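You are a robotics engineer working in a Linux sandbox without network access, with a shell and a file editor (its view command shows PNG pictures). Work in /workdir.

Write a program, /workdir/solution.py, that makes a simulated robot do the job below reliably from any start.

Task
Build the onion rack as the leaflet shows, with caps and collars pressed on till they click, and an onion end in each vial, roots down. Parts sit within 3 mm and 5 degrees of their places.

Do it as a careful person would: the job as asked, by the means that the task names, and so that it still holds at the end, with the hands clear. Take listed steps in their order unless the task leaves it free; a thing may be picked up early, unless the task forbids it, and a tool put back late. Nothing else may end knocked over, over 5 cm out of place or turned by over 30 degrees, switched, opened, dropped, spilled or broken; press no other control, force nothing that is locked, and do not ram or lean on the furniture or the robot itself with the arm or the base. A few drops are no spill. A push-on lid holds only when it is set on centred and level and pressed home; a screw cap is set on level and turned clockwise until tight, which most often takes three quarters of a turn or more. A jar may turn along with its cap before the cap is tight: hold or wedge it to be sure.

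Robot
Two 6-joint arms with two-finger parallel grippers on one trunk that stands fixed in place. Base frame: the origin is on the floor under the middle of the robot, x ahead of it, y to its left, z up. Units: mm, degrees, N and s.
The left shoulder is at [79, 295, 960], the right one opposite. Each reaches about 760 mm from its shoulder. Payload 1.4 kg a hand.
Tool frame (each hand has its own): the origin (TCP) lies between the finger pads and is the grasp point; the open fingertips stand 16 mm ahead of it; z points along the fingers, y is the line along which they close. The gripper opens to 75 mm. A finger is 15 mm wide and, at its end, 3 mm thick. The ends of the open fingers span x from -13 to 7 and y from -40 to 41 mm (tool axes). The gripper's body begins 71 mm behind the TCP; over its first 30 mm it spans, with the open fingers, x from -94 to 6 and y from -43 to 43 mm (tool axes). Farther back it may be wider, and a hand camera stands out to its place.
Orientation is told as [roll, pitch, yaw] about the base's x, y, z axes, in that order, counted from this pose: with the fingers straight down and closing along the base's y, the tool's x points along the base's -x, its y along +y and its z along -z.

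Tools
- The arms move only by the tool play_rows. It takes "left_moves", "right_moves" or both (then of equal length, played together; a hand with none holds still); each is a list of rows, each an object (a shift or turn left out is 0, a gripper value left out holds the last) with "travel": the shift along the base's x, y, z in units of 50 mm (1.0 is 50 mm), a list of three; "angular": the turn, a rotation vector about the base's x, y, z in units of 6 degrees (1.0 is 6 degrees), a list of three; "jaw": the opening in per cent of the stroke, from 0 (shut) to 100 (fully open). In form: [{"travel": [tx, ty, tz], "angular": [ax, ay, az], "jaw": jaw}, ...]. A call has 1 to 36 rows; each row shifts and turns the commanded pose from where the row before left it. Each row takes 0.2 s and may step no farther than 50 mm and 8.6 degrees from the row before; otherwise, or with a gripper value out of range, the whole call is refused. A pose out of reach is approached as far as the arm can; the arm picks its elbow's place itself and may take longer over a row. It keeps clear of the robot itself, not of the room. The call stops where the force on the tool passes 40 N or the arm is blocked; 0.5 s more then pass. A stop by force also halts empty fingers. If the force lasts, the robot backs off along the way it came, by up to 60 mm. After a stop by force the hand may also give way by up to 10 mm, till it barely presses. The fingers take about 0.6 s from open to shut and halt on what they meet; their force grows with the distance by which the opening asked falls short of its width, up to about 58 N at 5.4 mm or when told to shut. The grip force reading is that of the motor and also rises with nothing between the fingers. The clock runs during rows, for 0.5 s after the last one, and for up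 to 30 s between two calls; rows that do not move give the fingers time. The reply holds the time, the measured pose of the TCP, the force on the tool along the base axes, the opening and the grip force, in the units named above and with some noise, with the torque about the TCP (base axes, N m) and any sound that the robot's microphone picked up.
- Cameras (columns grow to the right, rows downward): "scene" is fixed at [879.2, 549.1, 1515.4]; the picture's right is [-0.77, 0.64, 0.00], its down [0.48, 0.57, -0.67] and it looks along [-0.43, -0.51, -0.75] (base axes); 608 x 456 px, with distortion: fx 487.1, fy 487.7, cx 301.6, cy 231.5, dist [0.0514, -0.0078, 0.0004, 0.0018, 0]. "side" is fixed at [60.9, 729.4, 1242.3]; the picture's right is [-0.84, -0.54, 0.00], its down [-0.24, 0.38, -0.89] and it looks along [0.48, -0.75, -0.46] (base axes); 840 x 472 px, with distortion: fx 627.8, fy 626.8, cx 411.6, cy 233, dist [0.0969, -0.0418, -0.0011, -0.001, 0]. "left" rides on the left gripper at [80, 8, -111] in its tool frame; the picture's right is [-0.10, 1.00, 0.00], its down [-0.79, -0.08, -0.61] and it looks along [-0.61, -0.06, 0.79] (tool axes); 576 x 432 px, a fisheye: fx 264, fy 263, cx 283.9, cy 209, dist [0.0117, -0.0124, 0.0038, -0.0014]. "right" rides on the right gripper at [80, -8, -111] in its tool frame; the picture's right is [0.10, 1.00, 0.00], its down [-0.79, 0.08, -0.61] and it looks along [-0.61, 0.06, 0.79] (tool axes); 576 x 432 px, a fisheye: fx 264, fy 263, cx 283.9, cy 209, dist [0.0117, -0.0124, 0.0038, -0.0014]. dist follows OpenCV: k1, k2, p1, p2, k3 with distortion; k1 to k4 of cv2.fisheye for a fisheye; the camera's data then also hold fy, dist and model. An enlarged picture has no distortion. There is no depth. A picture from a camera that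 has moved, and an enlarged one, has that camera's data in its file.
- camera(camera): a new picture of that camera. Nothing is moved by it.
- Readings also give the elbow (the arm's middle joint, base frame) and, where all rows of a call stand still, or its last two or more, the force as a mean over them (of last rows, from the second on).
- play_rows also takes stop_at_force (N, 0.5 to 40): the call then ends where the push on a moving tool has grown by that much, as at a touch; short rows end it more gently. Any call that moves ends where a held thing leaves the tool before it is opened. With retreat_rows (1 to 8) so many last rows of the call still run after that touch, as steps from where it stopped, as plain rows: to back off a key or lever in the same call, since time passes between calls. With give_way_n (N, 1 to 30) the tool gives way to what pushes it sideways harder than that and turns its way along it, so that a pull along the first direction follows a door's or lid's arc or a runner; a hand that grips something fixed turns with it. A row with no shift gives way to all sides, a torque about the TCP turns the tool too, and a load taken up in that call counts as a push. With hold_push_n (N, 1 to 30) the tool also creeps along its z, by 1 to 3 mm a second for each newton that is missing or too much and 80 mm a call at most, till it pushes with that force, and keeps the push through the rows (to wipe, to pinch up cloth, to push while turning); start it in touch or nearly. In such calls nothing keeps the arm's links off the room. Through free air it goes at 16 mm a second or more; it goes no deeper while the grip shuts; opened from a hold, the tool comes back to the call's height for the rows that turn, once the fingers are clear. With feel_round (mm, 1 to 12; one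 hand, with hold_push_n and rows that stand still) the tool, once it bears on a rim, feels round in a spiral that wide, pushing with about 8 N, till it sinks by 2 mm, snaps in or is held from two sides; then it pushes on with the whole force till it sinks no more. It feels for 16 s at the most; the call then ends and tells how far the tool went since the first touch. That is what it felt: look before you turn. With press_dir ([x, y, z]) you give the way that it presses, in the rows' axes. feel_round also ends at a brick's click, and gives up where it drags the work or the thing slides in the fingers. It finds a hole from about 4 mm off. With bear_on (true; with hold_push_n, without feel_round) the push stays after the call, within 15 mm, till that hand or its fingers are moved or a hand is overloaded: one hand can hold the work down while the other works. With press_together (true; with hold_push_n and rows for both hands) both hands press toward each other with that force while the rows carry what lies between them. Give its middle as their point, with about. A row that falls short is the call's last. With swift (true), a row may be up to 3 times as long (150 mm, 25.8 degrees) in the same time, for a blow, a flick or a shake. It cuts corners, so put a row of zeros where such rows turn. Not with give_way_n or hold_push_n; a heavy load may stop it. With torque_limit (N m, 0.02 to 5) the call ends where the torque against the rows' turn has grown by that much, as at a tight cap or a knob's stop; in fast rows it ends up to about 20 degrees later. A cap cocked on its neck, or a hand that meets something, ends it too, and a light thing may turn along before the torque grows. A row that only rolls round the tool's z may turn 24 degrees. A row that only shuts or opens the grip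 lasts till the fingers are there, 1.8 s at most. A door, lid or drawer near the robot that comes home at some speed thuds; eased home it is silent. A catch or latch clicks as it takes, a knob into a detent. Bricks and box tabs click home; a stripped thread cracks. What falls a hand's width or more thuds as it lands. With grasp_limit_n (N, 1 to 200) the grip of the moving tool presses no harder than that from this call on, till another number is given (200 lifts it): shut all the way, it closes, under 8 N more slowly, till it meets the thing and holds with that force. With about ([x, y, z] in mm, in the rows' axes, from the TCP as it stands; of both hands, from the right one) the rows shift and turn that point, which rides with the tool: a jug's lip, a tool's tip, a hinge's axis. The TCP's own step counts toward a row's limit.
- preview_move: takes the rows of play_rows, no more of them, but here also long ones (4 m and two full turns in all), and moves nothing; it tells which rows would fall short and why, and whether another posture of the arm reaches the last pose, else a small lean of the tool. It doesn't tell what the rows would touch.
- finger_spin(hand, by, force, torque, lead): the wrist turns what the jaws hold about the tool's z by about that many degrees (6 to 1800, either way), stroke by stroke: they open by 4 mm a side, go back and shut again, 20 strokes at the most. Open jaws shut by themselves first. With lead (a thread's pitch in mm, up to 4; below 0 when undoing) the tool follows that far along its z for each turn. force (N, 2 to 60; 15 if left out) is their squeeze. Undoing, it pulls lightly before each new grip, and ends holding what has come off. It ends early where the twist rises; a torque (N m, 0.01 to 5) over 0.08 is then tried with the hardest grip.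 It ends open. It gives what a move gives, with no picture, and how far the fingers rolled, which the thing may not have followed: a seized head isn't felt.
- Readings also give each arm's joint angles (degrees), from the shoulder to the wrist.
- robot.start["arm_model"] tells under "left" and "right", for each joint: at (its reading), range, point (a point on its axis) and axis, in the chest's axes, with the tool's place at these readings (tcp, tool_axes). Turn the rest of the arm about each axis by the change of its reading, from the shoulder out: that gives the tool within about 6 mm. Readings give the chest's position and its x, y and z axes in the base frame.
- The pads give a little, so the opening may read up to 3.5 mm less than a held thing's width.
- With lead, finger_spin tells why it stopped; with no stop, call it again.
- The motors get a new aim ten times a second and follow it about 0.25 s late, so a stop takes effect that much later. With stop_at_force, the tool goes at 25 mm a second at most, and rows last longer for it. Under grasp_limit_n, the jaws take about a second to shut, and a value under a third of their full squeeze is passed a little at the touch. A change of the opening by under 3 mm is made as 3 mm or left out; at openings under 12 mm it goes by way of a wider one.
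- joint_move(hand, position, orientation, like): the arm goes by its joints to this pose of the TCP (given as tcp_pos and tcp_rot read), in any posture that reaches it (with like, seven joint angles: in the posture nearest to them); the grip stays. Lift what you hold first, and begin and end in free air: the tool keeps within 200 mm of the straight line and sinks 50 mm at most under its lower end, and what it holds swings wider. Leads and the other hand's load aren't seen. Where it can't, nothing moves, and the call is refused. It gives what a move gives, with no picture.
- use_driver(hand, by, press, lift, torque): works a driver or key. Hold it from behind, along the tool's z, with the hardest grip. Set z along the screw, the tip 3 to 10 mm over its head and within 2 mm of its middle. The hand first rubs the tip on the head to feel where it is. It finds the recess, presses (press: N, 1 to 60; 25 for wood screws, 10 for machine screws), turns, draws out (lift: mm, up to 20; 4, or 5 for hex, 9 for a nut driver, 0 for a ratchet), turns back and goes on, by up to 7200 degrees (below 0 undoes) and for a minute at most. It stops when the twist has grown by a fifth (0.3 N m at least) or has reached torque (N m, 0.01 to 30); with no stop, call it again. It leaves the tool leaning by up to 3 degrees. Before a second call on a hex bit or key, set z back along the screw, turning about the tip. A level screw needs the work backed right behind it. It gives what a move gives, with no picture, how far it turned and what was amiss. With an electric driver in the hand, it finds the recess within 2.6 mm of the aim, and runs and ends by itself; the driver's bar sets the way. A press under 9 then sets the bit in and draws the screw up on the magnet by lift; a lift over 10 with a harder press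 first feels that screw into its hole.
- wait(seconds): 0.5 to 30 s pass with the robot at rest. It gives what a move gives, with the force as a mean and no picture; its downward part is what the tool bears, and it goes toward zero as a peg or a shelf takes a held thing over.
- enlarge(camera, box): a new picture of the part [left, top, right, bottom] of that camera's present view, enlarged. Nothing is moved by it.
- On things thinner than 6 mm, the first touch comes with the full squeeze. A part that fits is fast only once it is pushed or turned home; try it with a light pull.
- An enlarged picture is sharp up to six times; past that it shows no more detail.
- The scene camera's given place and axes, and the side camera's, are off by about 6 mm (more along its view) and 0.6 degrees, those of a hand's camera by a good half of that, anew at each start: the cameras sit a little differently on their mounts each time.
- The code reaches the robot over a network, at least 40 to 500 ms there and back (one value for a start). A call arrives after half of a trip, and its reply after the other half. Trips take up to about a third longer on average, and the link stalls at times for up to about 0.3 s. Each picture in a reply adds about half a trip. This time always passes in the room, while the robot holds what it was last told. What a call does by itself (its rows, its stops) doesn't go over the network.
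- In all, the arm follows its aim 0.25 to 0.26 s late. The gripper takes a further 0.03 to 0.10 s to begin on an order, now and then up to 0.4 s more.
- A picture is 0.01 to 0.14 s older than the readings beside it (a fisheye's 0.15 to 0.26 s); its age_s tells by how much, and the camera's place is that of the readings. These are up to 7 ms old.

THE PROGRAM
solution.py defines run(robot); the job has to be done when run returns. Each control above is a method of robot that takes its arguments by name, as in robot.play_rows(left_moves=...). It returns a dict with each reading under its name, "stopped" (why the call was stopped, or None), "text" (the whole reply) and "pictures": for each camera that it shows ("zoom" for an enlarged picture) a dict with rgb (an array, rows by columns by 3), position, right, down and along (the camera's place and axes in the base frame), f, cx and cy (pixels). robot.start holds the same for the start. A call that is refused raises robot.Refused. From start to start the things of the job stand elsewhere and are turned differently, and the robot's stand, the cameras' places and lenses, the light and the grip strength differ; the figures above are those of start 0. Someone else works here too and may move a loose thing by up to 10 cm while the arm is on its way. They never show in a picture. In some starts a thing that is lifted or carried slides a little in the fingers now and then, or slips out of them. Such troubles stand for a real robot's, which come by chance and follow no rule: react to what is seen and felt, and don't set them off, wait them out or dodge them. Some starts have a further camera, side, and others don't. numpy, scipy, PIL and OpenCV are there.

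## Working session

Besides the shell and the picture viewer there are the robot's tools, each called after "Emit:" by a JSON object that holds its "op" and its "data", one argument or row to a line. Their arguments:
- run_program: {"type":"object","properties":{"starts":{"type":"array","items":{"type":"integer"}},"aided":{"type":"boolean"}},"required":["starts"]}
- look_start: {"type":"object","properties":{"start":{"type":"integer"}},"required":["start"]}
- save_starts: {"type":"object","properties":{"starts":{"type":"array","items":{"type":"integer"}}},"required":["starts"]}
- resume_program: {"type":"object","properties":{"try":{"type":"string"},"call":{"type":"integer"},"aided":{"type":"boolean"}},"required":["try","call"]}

Start 0 reads:
clock: 0.0
left_tcp_pos: [326.7, 220.1, 999.2]
left_tcp_rot: [-0.6, 0.0, 0.0]
left_ft_force: [-0.3, 0.1, 0.1]
left_torque: [0.0, 0.03, -0.01]
left_finger_gap: 75.1
left_grip_force: 0.0
left_joint angles: [14.1, 10.7, 0.0, 88.6, 80.7, 89.4, 14.1]
left_elbow: [126.9, 283.2, 1219.0]
right_tcp_pos: [287.3, -427.8, 962.5]
right_tcp_rot: [-0.2, 0.4, -0.3]
right_ft_force: [0.5, -0.2, 0.3]
right_torque: [0.04, 0.0, 0.02]
right_finger_gap: 75.1
right_grip_force: 0.1
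right_joint angles: [-25.1, 6.5, 0.0, 101.8, 72.0, 90.4, -24.8]
right_elbow: [105.0, -320.9, 1222.0]
chest position: [0.3, 0.1, 960.0]
chest axes: [[1.0, 0.0, 0.0], [0.0, 1.0, 0.0], [0.0, 0.0, 1.0]]
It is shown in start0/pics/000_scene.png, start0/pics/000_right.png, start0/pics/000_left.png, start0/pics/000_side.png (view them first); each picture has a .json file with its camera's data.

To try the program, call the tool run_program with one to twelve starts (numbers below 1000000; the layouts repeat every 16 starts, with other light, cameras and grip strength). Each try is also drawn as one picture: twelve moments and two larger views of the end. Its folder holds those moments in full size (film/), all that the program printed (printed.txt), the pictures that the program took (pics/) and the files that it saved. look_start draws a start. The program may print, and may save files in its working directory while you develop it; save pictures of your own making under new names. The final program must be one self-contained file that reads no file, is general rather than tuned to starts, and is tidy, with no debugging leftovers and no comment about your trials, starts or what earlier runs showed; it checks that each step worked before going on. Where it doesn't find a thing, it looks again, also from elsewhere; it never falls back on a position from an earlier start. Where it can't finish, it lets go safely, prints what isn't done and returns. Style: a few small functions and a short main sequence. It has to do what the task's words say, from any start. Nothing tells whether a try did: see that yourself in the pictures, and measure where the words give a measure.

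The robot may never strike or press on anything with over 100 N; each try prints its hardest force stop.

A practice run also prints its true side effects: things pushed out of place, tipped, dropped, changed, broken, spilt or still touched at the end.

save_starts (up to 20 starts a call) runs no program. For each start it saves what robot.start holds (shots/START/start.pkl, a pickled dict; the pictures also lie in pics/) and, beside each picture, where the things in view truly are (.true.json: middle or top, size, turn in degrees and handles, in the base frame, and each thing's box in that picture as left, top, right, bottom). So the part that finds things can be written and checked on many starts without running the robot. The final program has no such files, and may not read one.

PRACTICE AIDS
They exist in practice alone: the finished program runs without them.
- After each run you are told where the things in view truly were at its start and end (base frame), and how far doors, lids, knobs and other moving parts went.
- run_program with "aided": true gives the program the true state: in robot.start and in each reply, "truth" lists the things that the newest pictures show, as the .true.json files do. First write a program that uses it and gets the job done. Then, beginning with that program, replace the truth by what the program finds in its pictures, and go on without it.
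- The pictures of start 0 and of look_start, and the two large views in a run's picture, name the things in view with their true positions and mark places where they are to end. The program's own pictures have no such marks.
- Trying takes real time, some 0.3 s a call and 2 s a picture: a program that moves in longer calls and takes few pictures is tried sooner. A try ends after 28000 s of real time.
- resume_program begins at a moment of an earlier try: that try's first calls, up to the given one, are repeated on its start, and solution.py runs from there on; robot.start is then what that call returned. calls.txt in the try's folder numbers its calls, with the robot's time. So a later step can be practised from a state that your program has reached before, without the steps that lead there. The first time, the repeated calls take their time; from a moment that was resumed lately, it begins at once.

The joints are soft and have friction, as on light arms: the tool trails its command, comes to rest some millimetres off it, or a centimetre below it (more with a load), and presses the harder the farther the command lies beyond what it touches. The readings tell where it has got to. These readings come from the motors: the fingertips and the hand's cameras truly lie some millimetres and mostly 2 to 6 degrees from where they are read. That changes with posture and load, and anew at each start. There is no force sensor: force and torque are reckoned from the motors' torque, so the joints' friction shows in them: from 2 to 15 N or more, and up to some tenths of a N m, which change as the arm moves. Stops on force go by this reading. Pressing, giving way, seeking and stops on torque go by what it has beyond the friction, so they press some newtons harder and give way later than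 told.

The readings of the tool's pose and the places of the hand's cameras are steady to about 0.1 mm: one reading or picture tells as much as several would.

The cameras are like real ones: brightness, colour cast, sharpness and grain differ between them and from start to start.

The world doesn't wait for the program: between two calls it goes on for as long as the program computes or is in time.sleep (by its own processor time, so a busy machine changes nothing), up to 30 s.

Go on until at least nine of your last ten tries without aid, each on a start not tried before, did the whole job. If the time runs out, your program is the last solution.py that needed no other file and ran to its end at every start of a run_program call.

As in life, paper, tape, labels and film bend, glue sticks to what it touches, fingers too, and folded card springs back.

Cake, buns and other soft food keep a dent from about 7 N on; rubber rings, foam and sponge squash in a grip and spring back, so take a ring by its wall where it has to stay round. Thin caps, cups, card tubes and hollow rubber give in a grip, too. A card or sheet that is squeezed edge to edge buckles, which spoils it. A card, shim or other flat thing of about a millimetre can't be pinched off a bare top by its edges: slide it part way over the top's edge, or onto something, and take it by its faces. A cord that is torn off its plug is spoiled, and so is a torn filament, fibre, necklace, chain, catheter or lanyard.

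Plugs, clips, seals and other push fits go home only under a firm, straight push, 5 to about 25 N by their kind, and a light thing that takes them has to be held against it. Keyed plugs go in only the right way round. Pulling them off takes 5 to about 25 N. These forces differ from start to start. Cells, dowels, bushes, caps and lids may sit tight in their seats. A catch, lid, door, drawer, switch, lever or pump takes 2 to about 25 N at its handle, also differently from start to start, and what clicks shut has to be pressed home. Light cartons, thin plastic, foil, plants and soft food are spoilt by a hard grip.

```bash
cd /workdir; ls -laR . | head -60; cat start0/pics/*.json; nproc; free -g; python3 -c "import sys; print(sys.version)"; pip list 2>/dev/null
```

```text
.:
total 16
drwxr-xr-x  4 agent agent 4096 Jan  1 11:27 .
drwxr-xr-x 22 root  root  4096 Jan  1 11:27 ..
drwxr-xr-x  2 agent agent 4096 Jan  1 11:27 pics
drwxr-xr-x  3 agent agent 4096 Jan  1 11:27 start0

./pics:
total 8
drwxr-xr-x 2 agent agent 4096 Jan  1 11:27 .
drwxr-xr-x 4 agent agent 4096 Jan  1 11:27 ..

./start0:
total 12
drwxr-xr-x 3 agent agent 4096 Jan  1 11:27 .
drwxr-xr-x 4 agent agent 4096 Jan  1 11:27 ..
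drwxr-xr-x 2 agent agent 4096 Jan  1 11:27 pics

./start0/pics:
total 1512
drwxr-xr-x 2 agent agent   4096 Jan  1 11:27 .
drwxr-xr-x 3 agent agent   4096 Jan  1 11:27 ..
-rw-r--r-- 1 agent agent    275 Jan  1  1970 000_left.json
-rw-r--r-- 1 agent agent 310701 Jan  1  1970 000_left.png
-rw-r--r-- 1 agent agent    275 Jan  1  1970 000_right.json
-rw-r--r-- 1 agent agent 316383 Jan  1  1970 000_right.png
-rw-r--r-- 1 agent agent    274 Jan  1  1970 000_scene.json
-rw-r--r-- 1 agent agent 373564 Jan  1  1970 000_scene.png
-rw-r--r-- 1 agent agent    273 Jan  1  1970 000_side.json
-rw-r--r-- 1 agent agent 513349 Jan  1  1970 000_side.png
{"position": [246.5, 229.9, 1109.4], "right": [0.0982, 0.9951, -0.0123], "down": [0.7875, -0.0701, 0.6123], "along": [0.6086, -0.0697, -0.7905], "f": 264.0, "cx": 283.9, "cy": 209.0, "fy": 263.0, "dist": [0.0117, -0.0124, 0.0038, -0.0014], "model": "fisheye", "age_s": 0.196}{"position": [207.7, -434.1, 1073.3], "right": [-0.0928, 0.9957, -0.0042], "down": [0.7919, 0.0763, 0.6059], "along": [0.6036, 0.0529, -0.7955], "f": 264.0, "cx": 283.9, "cy": 209.0, "fy": 263.0, "dist": [0.0117, -0.0124, 0.0038, -0.0014], "model": "fisheye", "age_s": 0.168}{"position": [879.2, 549.1, 1515.4], "right": [-0.7683, 0.6401, 0.0], "down": [0.4771, 0.5726, -0.6667], "along": [-0.4268, -0.5122, -0.7454], "f": 487.1, "cx": 301.6, "cy": 231.5, "fy": 487.7, "dist": [0.0514, -0.0078, 0.0004, 0.0018, 0], "model": "radial", "age_s": 0.128}{"position": [60.9, 729.4, 1242.3], "right": [-0.8435, -0.5372, 0.0], "down": [-0.245, 0.3848, -0.8899], "along": [0.478, -0.7506, -0.4562], "f": 627.8, "cx": 411.6, "cy": 233.0, "fy": 626.8, "dist": [0.0969, -0.0418, -0.0011, -0.001, 0], "model": "radial", "age_s": 0.113}2
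               total        used        free      shared  buff/cache   available
Mem:               3           0           3           0           0           3
Swap:              0           0           0
3.13.15 (main, Aug  5 2026, 12:25:43) [GCC 15.3.0]
```

View /workdir/start0/pics/000_scene.png

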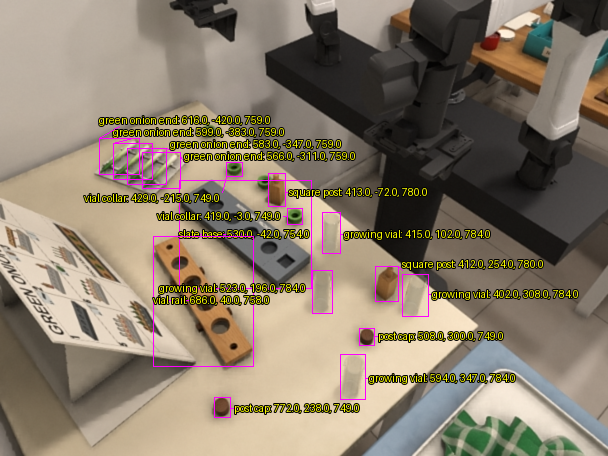

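View /workdir/start0/pics/000_right.png

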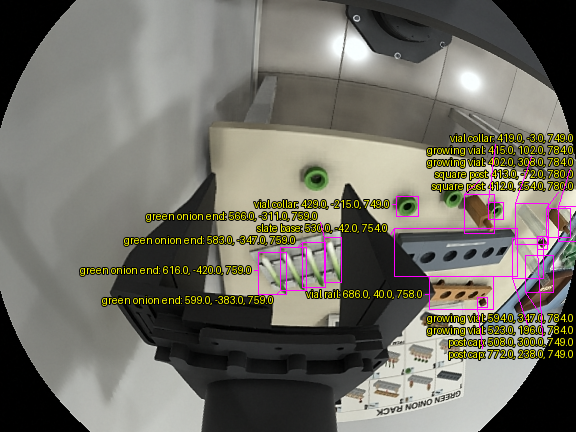

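View /workdir/start0/pics/000_left.png

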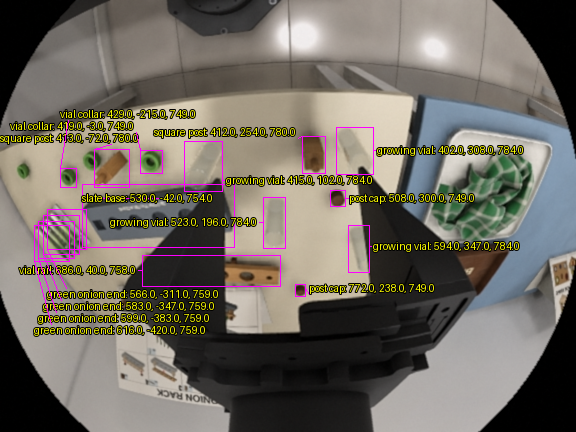

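View /workdir/start0/pics/000_side.png

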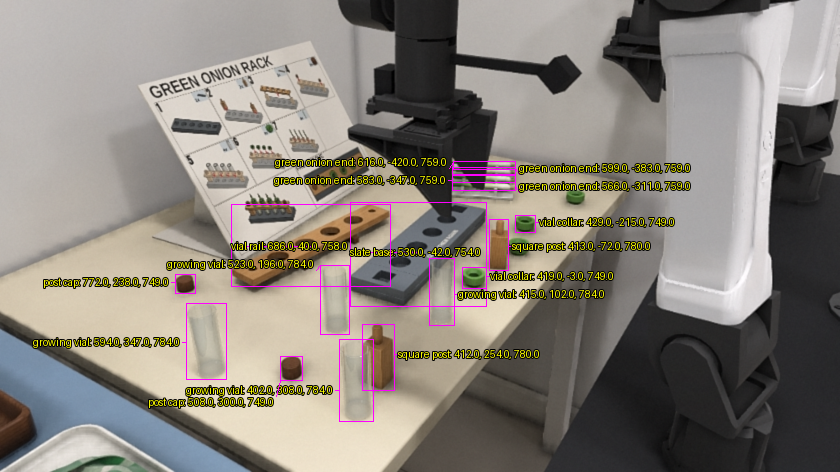

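Emit:
{"op": "save_starts", "data": {
  "starts": [0,1,2,3,4,5,6,7,8,9,10,11,12,13,14,15]
}}

```text
shots/0: start.pkl, pics/000_scene.true.json, pics/000_right.true.json, pics/000_left.true.json, pics/000_side.true.json
shots/1: start.pkl, pics/000_scene.true.json, pics/000_right.true.json, pics/000_left.true.json, pics/000_side.true.json
shots/2: start.pkl, pics/000_scene.true.json, pics/000_right.true.json, pics/000_left.true.json, pics/000_side.true.json
shots/3: start.pkl, pics/000_scene.true.json, pics/000_right.true.json, pics/000_left.true.json, pics/000_side.true.json
shots/4: start.pkl, pics/000_scene.true.json, pics/000_right.true.json, pics/000_left.true.json, pics/000_side.true.json
shots/5: start.pkl, pics/000_scene.true.json, pics/000_right.true.json, pics/000_left.true.json, pics/000_side.true.json
shots/6: start.pkl, pics/000_scene.true.json, pics/000_right.true.json, pics/000_left.true.json, pics/000_side.true.json
shots/7: start.pkl, pics/000_scene.true.json, pics/000_right.true.json, pics/000_left.true.json, pics/000_side.true.json
shots/8: start.pkl, pics/000_scene.true.json, pics/000_right.true.json, pics/000_left.true.json, pics/000_side.true.json
shots/9: start.pkl, pics/000_scene.true.json, pics/000_right.true.json, pics/000_left.true.json, pics/000_side.true.json
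shots/10: start.pkl, pics/000_scene.true.json, pics/000_right.true.json, pics/000_left.true.json, pics/000_side.true.json
shots/11: start.pkl, pics/000_scene.true.json, pics/000_right.true.json, pics/000_left.true.json, pics/000_side.true.json
shots/12: start.pkl, pics/000_scene.true.json, pics/000_right.true.json, pics/000_left.true.json, pics/000_side.true.json
shots/13: start.pkl, pics/000_scene.true.json, pics/000_right.true.json, pics/000_left.true.json, pics/000_side.true.json
shots/14: start.pkl, pics/000_scene.true.json, pics/000_right.true.json, pics/000_left.true.json, pics/000_side.true.json
shots/15: start.pkl, pics/000_scene.true.json, pics/000_right.true.json, pics/000_left.true.json, pics/000_side.true.json
```

```bash
cd /workdir; ls -R shots | head -40; python3 -c "
import numpy, scipy, cv2, PIL
print(numpy.__version__, scipy.__version__, cv2.__version__, PIL.__version__)"; python3 -c "import matplotlib" ; python3 -c "import torch"; python3 -c "import numba"; python3 -c "import sklearn"; which gcc cc g++
```

```text
shots:
0
1
10
11
12
13
14
15
2
3
4
5
6
7
8
9

shots/0:
pics
start.pkl

shots/0/pics:
000_left.json
000_left.png
000_left.true.json
000_right.json
000_right.png
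000_right.true.json
000_scene.json
000_scene.png
000_scene.true.json
000_side.json
000_side.png
000_side.true.json

shots/1:
pics
start.pkl

2.3.5 1.16.1 4.12.0 12.3.0Traceback (most recent call last):
  File "<string>", line 1, in <module>
    import matplotlib
ModuleNotFoundError: No module named 'matplotlib'
Traceback (most recent call last):
  File "<string>", line 1, in <module>
    import torch
ModuleNotFoundError: No module named 'torch'
Traceback (most recent call last):
  File "<string>", line 1, in <module>
    import numba
ModuleNotFoundError: No module named 'numba'
Traceback (most recent call last):
  File "<string>", line 1, in <module>
    import sklearn
ModuleNotFoundError: No module named 'sklearn'
which: no gcc in (/usr/local/sbin:/usr/local/bin:/usr/sbin:/usr/bin:/sbin:/bin)
which: no cc in (/usr/local/sbin:/usr/local/bin:/usr/sbin:/usr/bin:/sbin:/bin)
which: no g++ in (/usr/local/sbin:/usr/local/bin:/usr/sbin:/usr/bin:/sbin:/bin)
```

```bash
cd /workdir; cat shots/0/pics/000_scene.true.json; echo; python3 -c "
import pickle
s=pickle.load(open('shots/0/start.pkl','rb'))
for k,v in s.items():
    if k=='pictures':
        for c,p in v.items(): print(c,{a:(b if a!='rgb' else b.shape) for a,b in p.items()})
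    else: print(k,':',v)
"
```

```text
{"time_s": 0.0, "things": [{"name": "slate base", "centre": [530.0, -42.0, 754.0], "size": [310.0, 90.0, 28.0], "yaw": -85.0, "tilt": 0, "foot_top_z": [740.0, 768.0], "box": [179, 180, 311, 288]}, {"name": "square post", "centre": [412.0, 254.0, 780.0], "size": [26.0, 26.0, 80.0], "yaw": -178.0, "tilt": 0, "foot_top_z": [740.0, 820.0], "box": [375, 266, 398, 301]}, {"name": "square post", "centre": [413.0, -72.0, 780.0], "size": [26.0, 26.0, 80.0], "yaw": -63.0, "tilt": 0, "foot_top_z": [740.0, 820.0], "box": [268, 173, 285, 206]}, {"name": "vial rail", "centre": [686.0, 40.0, 758.0], "size": [304.0, 50.0, 12.0], "yaw": -96.0, "tilt": 0, "foot_top_z": [752.0, 764.0], "box": [153, 236, 253, 366]}, {"name": "growing vial", "centre": [402.0, 308.0, 784.0], "size": [32.0, 32.0, 88.0], "yaw": -152.0, "tilt": 0, "foot_top_z": [740.0, 828.0], "box": [402, 274, 428, 316]}, {"name": "green onion end", "centre": [566.0, -311.0, 759.0], "size": [12.0, 12.0, 135.0], "yaw": -66.0, "tilt": 90, "foot_top_z": [751.0, 767.0], "box": [142, 152, 180, 188]}, {"name": "growing vial", "centre": [415.0, 102.0, 784.0], "size": [32.0, 32.0, 88.0], "yaw": -112.0, "tilt": 0, "foot_top_z": [740.0, 828.0], "box": [322, 212, 340, 253]}, {"name": "green onion end", "centre": [583.0, -347.0, 759.0], "size": [12.0, 12.0, 135.0], "yaw": -66.0, "tilt": 90, "foot_top_z": [751.0, 767.0], "box": [127, 148, 166, 184]}, {"name": "growing vial", "centre": [594.0, 347.0, 784.0], "size": [32.0, 32.0, 88.0], "yaw": -93.0, "tilt": 0, "foot_top_z": [740.0, 828.0], "box": [340, 354, 365, 399]}, {"name": "green onion end", "centre": [599.0, -383.0, 759.0], "size": [12.0, 12.0, 135.0], "yaw": -66.0, "tilt": 90, "foot_top_z": [751.0, 767.0], "box": [113, 143, 152, 179]}, {"name":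 "growing vial", "centre": [523.0, 196.0, 784.0], "size": [32.0, 32.0, 88.0], "yaw": 36.0, "tilt": 0, "foot_top_z": [740.0, 828.0], "box": [312, 270, 332, 313]}, {"name": "green onion end", "centre": [616.0, -420.0, 759.0], "size": [12.0, 12.0, 135.0], "yaw": -66.0, "tilt": 90, "foot_top_z": [751.0, 767.0], "box": [99, 138, 139, 174]}, {"name": "post cap", "centre": [508.0, 300.0, 749.0], "size": [24.0, 24.0, 18.0], "yaw": -124.0, "tilt": 0, "foot_top_z": [740.0, 758.0], "box": [359, 328, 374, 345]}, {"name": "post cap", "centre": [772.0, 238.0, 749.0], "size": [24.0, 24.0, 18.0], "yaw": -21.0, "tilt": 0, "foot_top_z": [740.0, 758.0], "box": [214, 397, 230, 417]}, {"name": "vial collar", "centre": [419.0, -3.0, 749.0], "size": [34.0, 34.0, 19.0], "yaw": -123.0, "tilt": 0, "foot_top_z": [740.0, 759.0], "box": [287, 208, 302, 224]}, {"name": "vial collar", "centre": [429.0, -215.0, 749.0], "size": [34.0, 34.0, 19.0], "yaw": -176.0, "tilt": 0, "foot_top_z": [740.0, 759.0], "box": [226, 162, 242, 176]}]}
stopped : None
text : clock: 0.0
left_tcp_pos: [326.7, 220.1, 999.2]
left_tcp_rot: [-0.6, 0.0, 0.0]
left_ft_force: [-0.3, 0.1, 0.1]
left_torque: [0.0, 0.03, -0.01]
left_finger_gap: 75.1
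left_grip_force: 0.0
left_joint angles: [14.1, 10.7, 0.0, 88.6, 80.7, 89.4, 14.1]
left_elbow: [126.9, 283.2, 1219.0]
right_tcp_pos: [287.3, -427.8, 962.5]
right_tcp_rot: [-0.2, 0.4, -0.3]
right_ft_force: [0.5, -0.2, 0.3]
right_torque: [0.04, 0.0, 0.02]
right_finger_gap: 75.1
right_grip_force: 0.1
right_joint angles: [-25.1, 6.5, 0.0, 101.8, 72.0, 90.4, -24.8]
right_elbow: [105.0, -320.9, 1222.0]
chest position: [0.3, 0.1, 960.0]
chest axes: [[1.0, 0.0, 0.0], [0.0, 1.0, 0.0], [0.0, 0.0, 1.0]]
clock : 0.0
left_tcp_pos : [326.7, 220.1, 999.2]
left_tcp_rot : [-0.6, 0.0, 0.0]
left_ft_force : [-0.3, 0.1, 0.1]
left_torque : [0.0, 0.03, -0.01]
left_finger_gap : 75.1
left_grip_force : 0.0
left_joint angles : [14.1, 10.7, 0.0, 88.6, 80.7, 89.4, 14.1]
left_elbow : [126.9, 283.2, 1219.0]
right_tcp_pos : [287.3, -427.8, 962.5]
right_tcp_rot : [-0.2, 0.4, -0.3]
right_ft_force : [0.5, -0.2, 0.3]
right_torque : [0.04, 0.0, 0.02]
right_finger_gap : 75.1
right_grip_force : 0.1
right_joint angles : [-25.1, 6.5, 0.0, 101.8, 72.0, 90.4, -24.8]
right_elbow : [105.0, -320.9, 1222.0]
chest position : [0.3, 0.1, 960.0]
chest axes : [[1.0, 0.0, 0.0], [0.0, 1.0, 0.0], [0.0, 0.0, 1.0]]
scene {'position': array([ 879.2,  549.1, 1515.4]), 'right': array([-0.7683,  0.6401,  0.    ]), 'down': array([ 0.4771,  0.5726, -0.6667]), 'along': array([-0.4268, -0.5122, -0.7454]), 'f': 487.1, 'cx': 301.6, 'cy': 231.5, 'fy': 487.7, 'dist': array([ 0.0514, -0.0078,  0.0004,  0.0018,  0.    ]), 'model': 'radial', 'age_s': 0.128, 'rgb': (456, 608, 3)}
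right {'position': array([ 207.7, -434.1, 1073.3]), 'right': array([-0.0928,  0.9957, -0.0042]), 'down': array([0.7919, 0.0763, 0.6059]), 'along': array([ 0.6036,  0.0529, -0.7955]), 'f': 264.0, 'cx': 283.9, 'cy': 209.0, 'fy': 263.0, 'dist': array([ 0.0117, -0.0124,  0.0038, -0.0014]), 'model': 'fisheye', 'age_s': 0.168, 'rgb': (432, 576, 3)}
left {'position': array([ 246.5,  229.9, 1109.4]), 'right': array([ 0.0982,  0.9951, -0.0123]), 'down': array([ 0.7875, -0.0701,  0.6123]), 'along': array([ 0.6086, -0.0697, -0.7905]), 'f': 264.0, 'cx': 283.9, 'cy': 209.0, 'fy': 263.0, 'dist': array([ 0.0117, -0.0124,  0.0038, -0.0014]), 'model': 'fisheye', 'age_s': 0.196, 'rgb': (432, 576, 3)}
side {'position': array([  60.9,  729.4, 1242.3]), 'right': array([-0.8435, -0.5372,  0.    ]), 'down': array([-0.245 ,  0.3848, -0.8899]), 'along': array([ 0.478 , -0.7506, -0.4562]), 'f': 627.8, 'cx': 411.6, 'cy': 233.0, 'fy': 626.8, 'dist': array([ 0.0969, -0.0418, -0.0011, -0.001 ,  0.    ]), 'model': 'radial', 'age_s': 0.113, 'rgb': (472, 840, 3)}
arm_model : {'left': {'at': [14.11, 10.65, 0.0, 88.56, 80.68, 89.37, 14.06], 'range': [[-148.0, 173.0], [-88.0, 118.0], [0.0, 0.0], [2.0, 175.0], [-88.0, 88.0], [2.0, 178.0], [-118.0, 118.0]], 'point': [[60.0, 300.0, -40.9], [79.4, 295.1, 0.0], [79.4, 295.1, 0.0], [126.7, 283.2, 259.5], [370.6, 221.9, 279.5], [409.0, 212.3, 205.5], [370.7, 221.5, 170.2]], 'axis': [[0.0, 0.0, -1.0], [0.2437, 0.9698, 0.0], [0.0, 0.0, 0.0], [0.2437, 0.9698, 0.0], [0.2437, 0.9698, 0.0], [0.9698, -0.2437, 0.0019], [0.0009, 0.0111, 0.9999]], 'slides': [False, False, False, False, False, False, False], 'tcp': [326.6, 220.1, 39.2], 'tool_axes': [[-1.0, 0.0008, 0.0009], [0.0008, 0.9999, -0.0111], [-0.0009, -0.0111, -0.9999]]}, 'right': {'at': [-25.07, 6.46, 0.0, 101.84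, 71.98, 90.36, -24.78], 'range': [[-148.0, 173.0], [-88.0, 118.0], [0.0, 0.0], [2.0, 175.0], [-88.0, 88.0], [2.0, 178.0], [-118.0, 118.0]], 'point': [[60.0, -300.0, -40.9], [78.1, -308.5, 0.0], [78.1, -308.5, 0.0], [105.0, -321.0, 262.3], [332.8, -427.6, 242.3], [368.2, -444.2, 168.2], [332.2, -427.6, 133.1]], 'axis': [[0.0, 0.0, 1.0], [0.4237, 0.9058, 0.0], [0.0, 0.0, 0.0], [0.4237, 0.9058, 0.0], [0.4237, 0.9058, 0.0], [-0.9058, 0.4237, 0.005], [-0.0072, -0.0036, -1.0]], 'slides': [False, False, False, False, False, False, False], 'tcp': [287.3, -427.8, 2.4], 'tool_axes': [[-1.0, 0.005, 0.0072], [0.0049, 1.0, -0.0037], [-0.0072, -0.0036, -1.0]]}}
```

```bash
cd /workdir; python3 -c "
from PIL import Image
ims=[Image.open(f'shots/{i}/pics/000_scene.png') for i in range(16)]
for k in range(2):
    W=Image.new('RGB',(608*3,456*3))
    for j in range(8):
        im=ims[k*8+j]; print(im.size)
        W.paste(im,((j%3)*608,(j//3)*456))
    W.save(f'pics/scenes{k}.png')
"
```

```text
(608, 456)
(608, 456)
(608, 456)
(608, 456)
(608, 456)
(608, 456)
(608, 456)
(608, 456)
(608, 456)
(608, 456)
(608, 456)
(608, 456)
(608, 456)
(608, 456)
(608, 456)
(608, 456)
```

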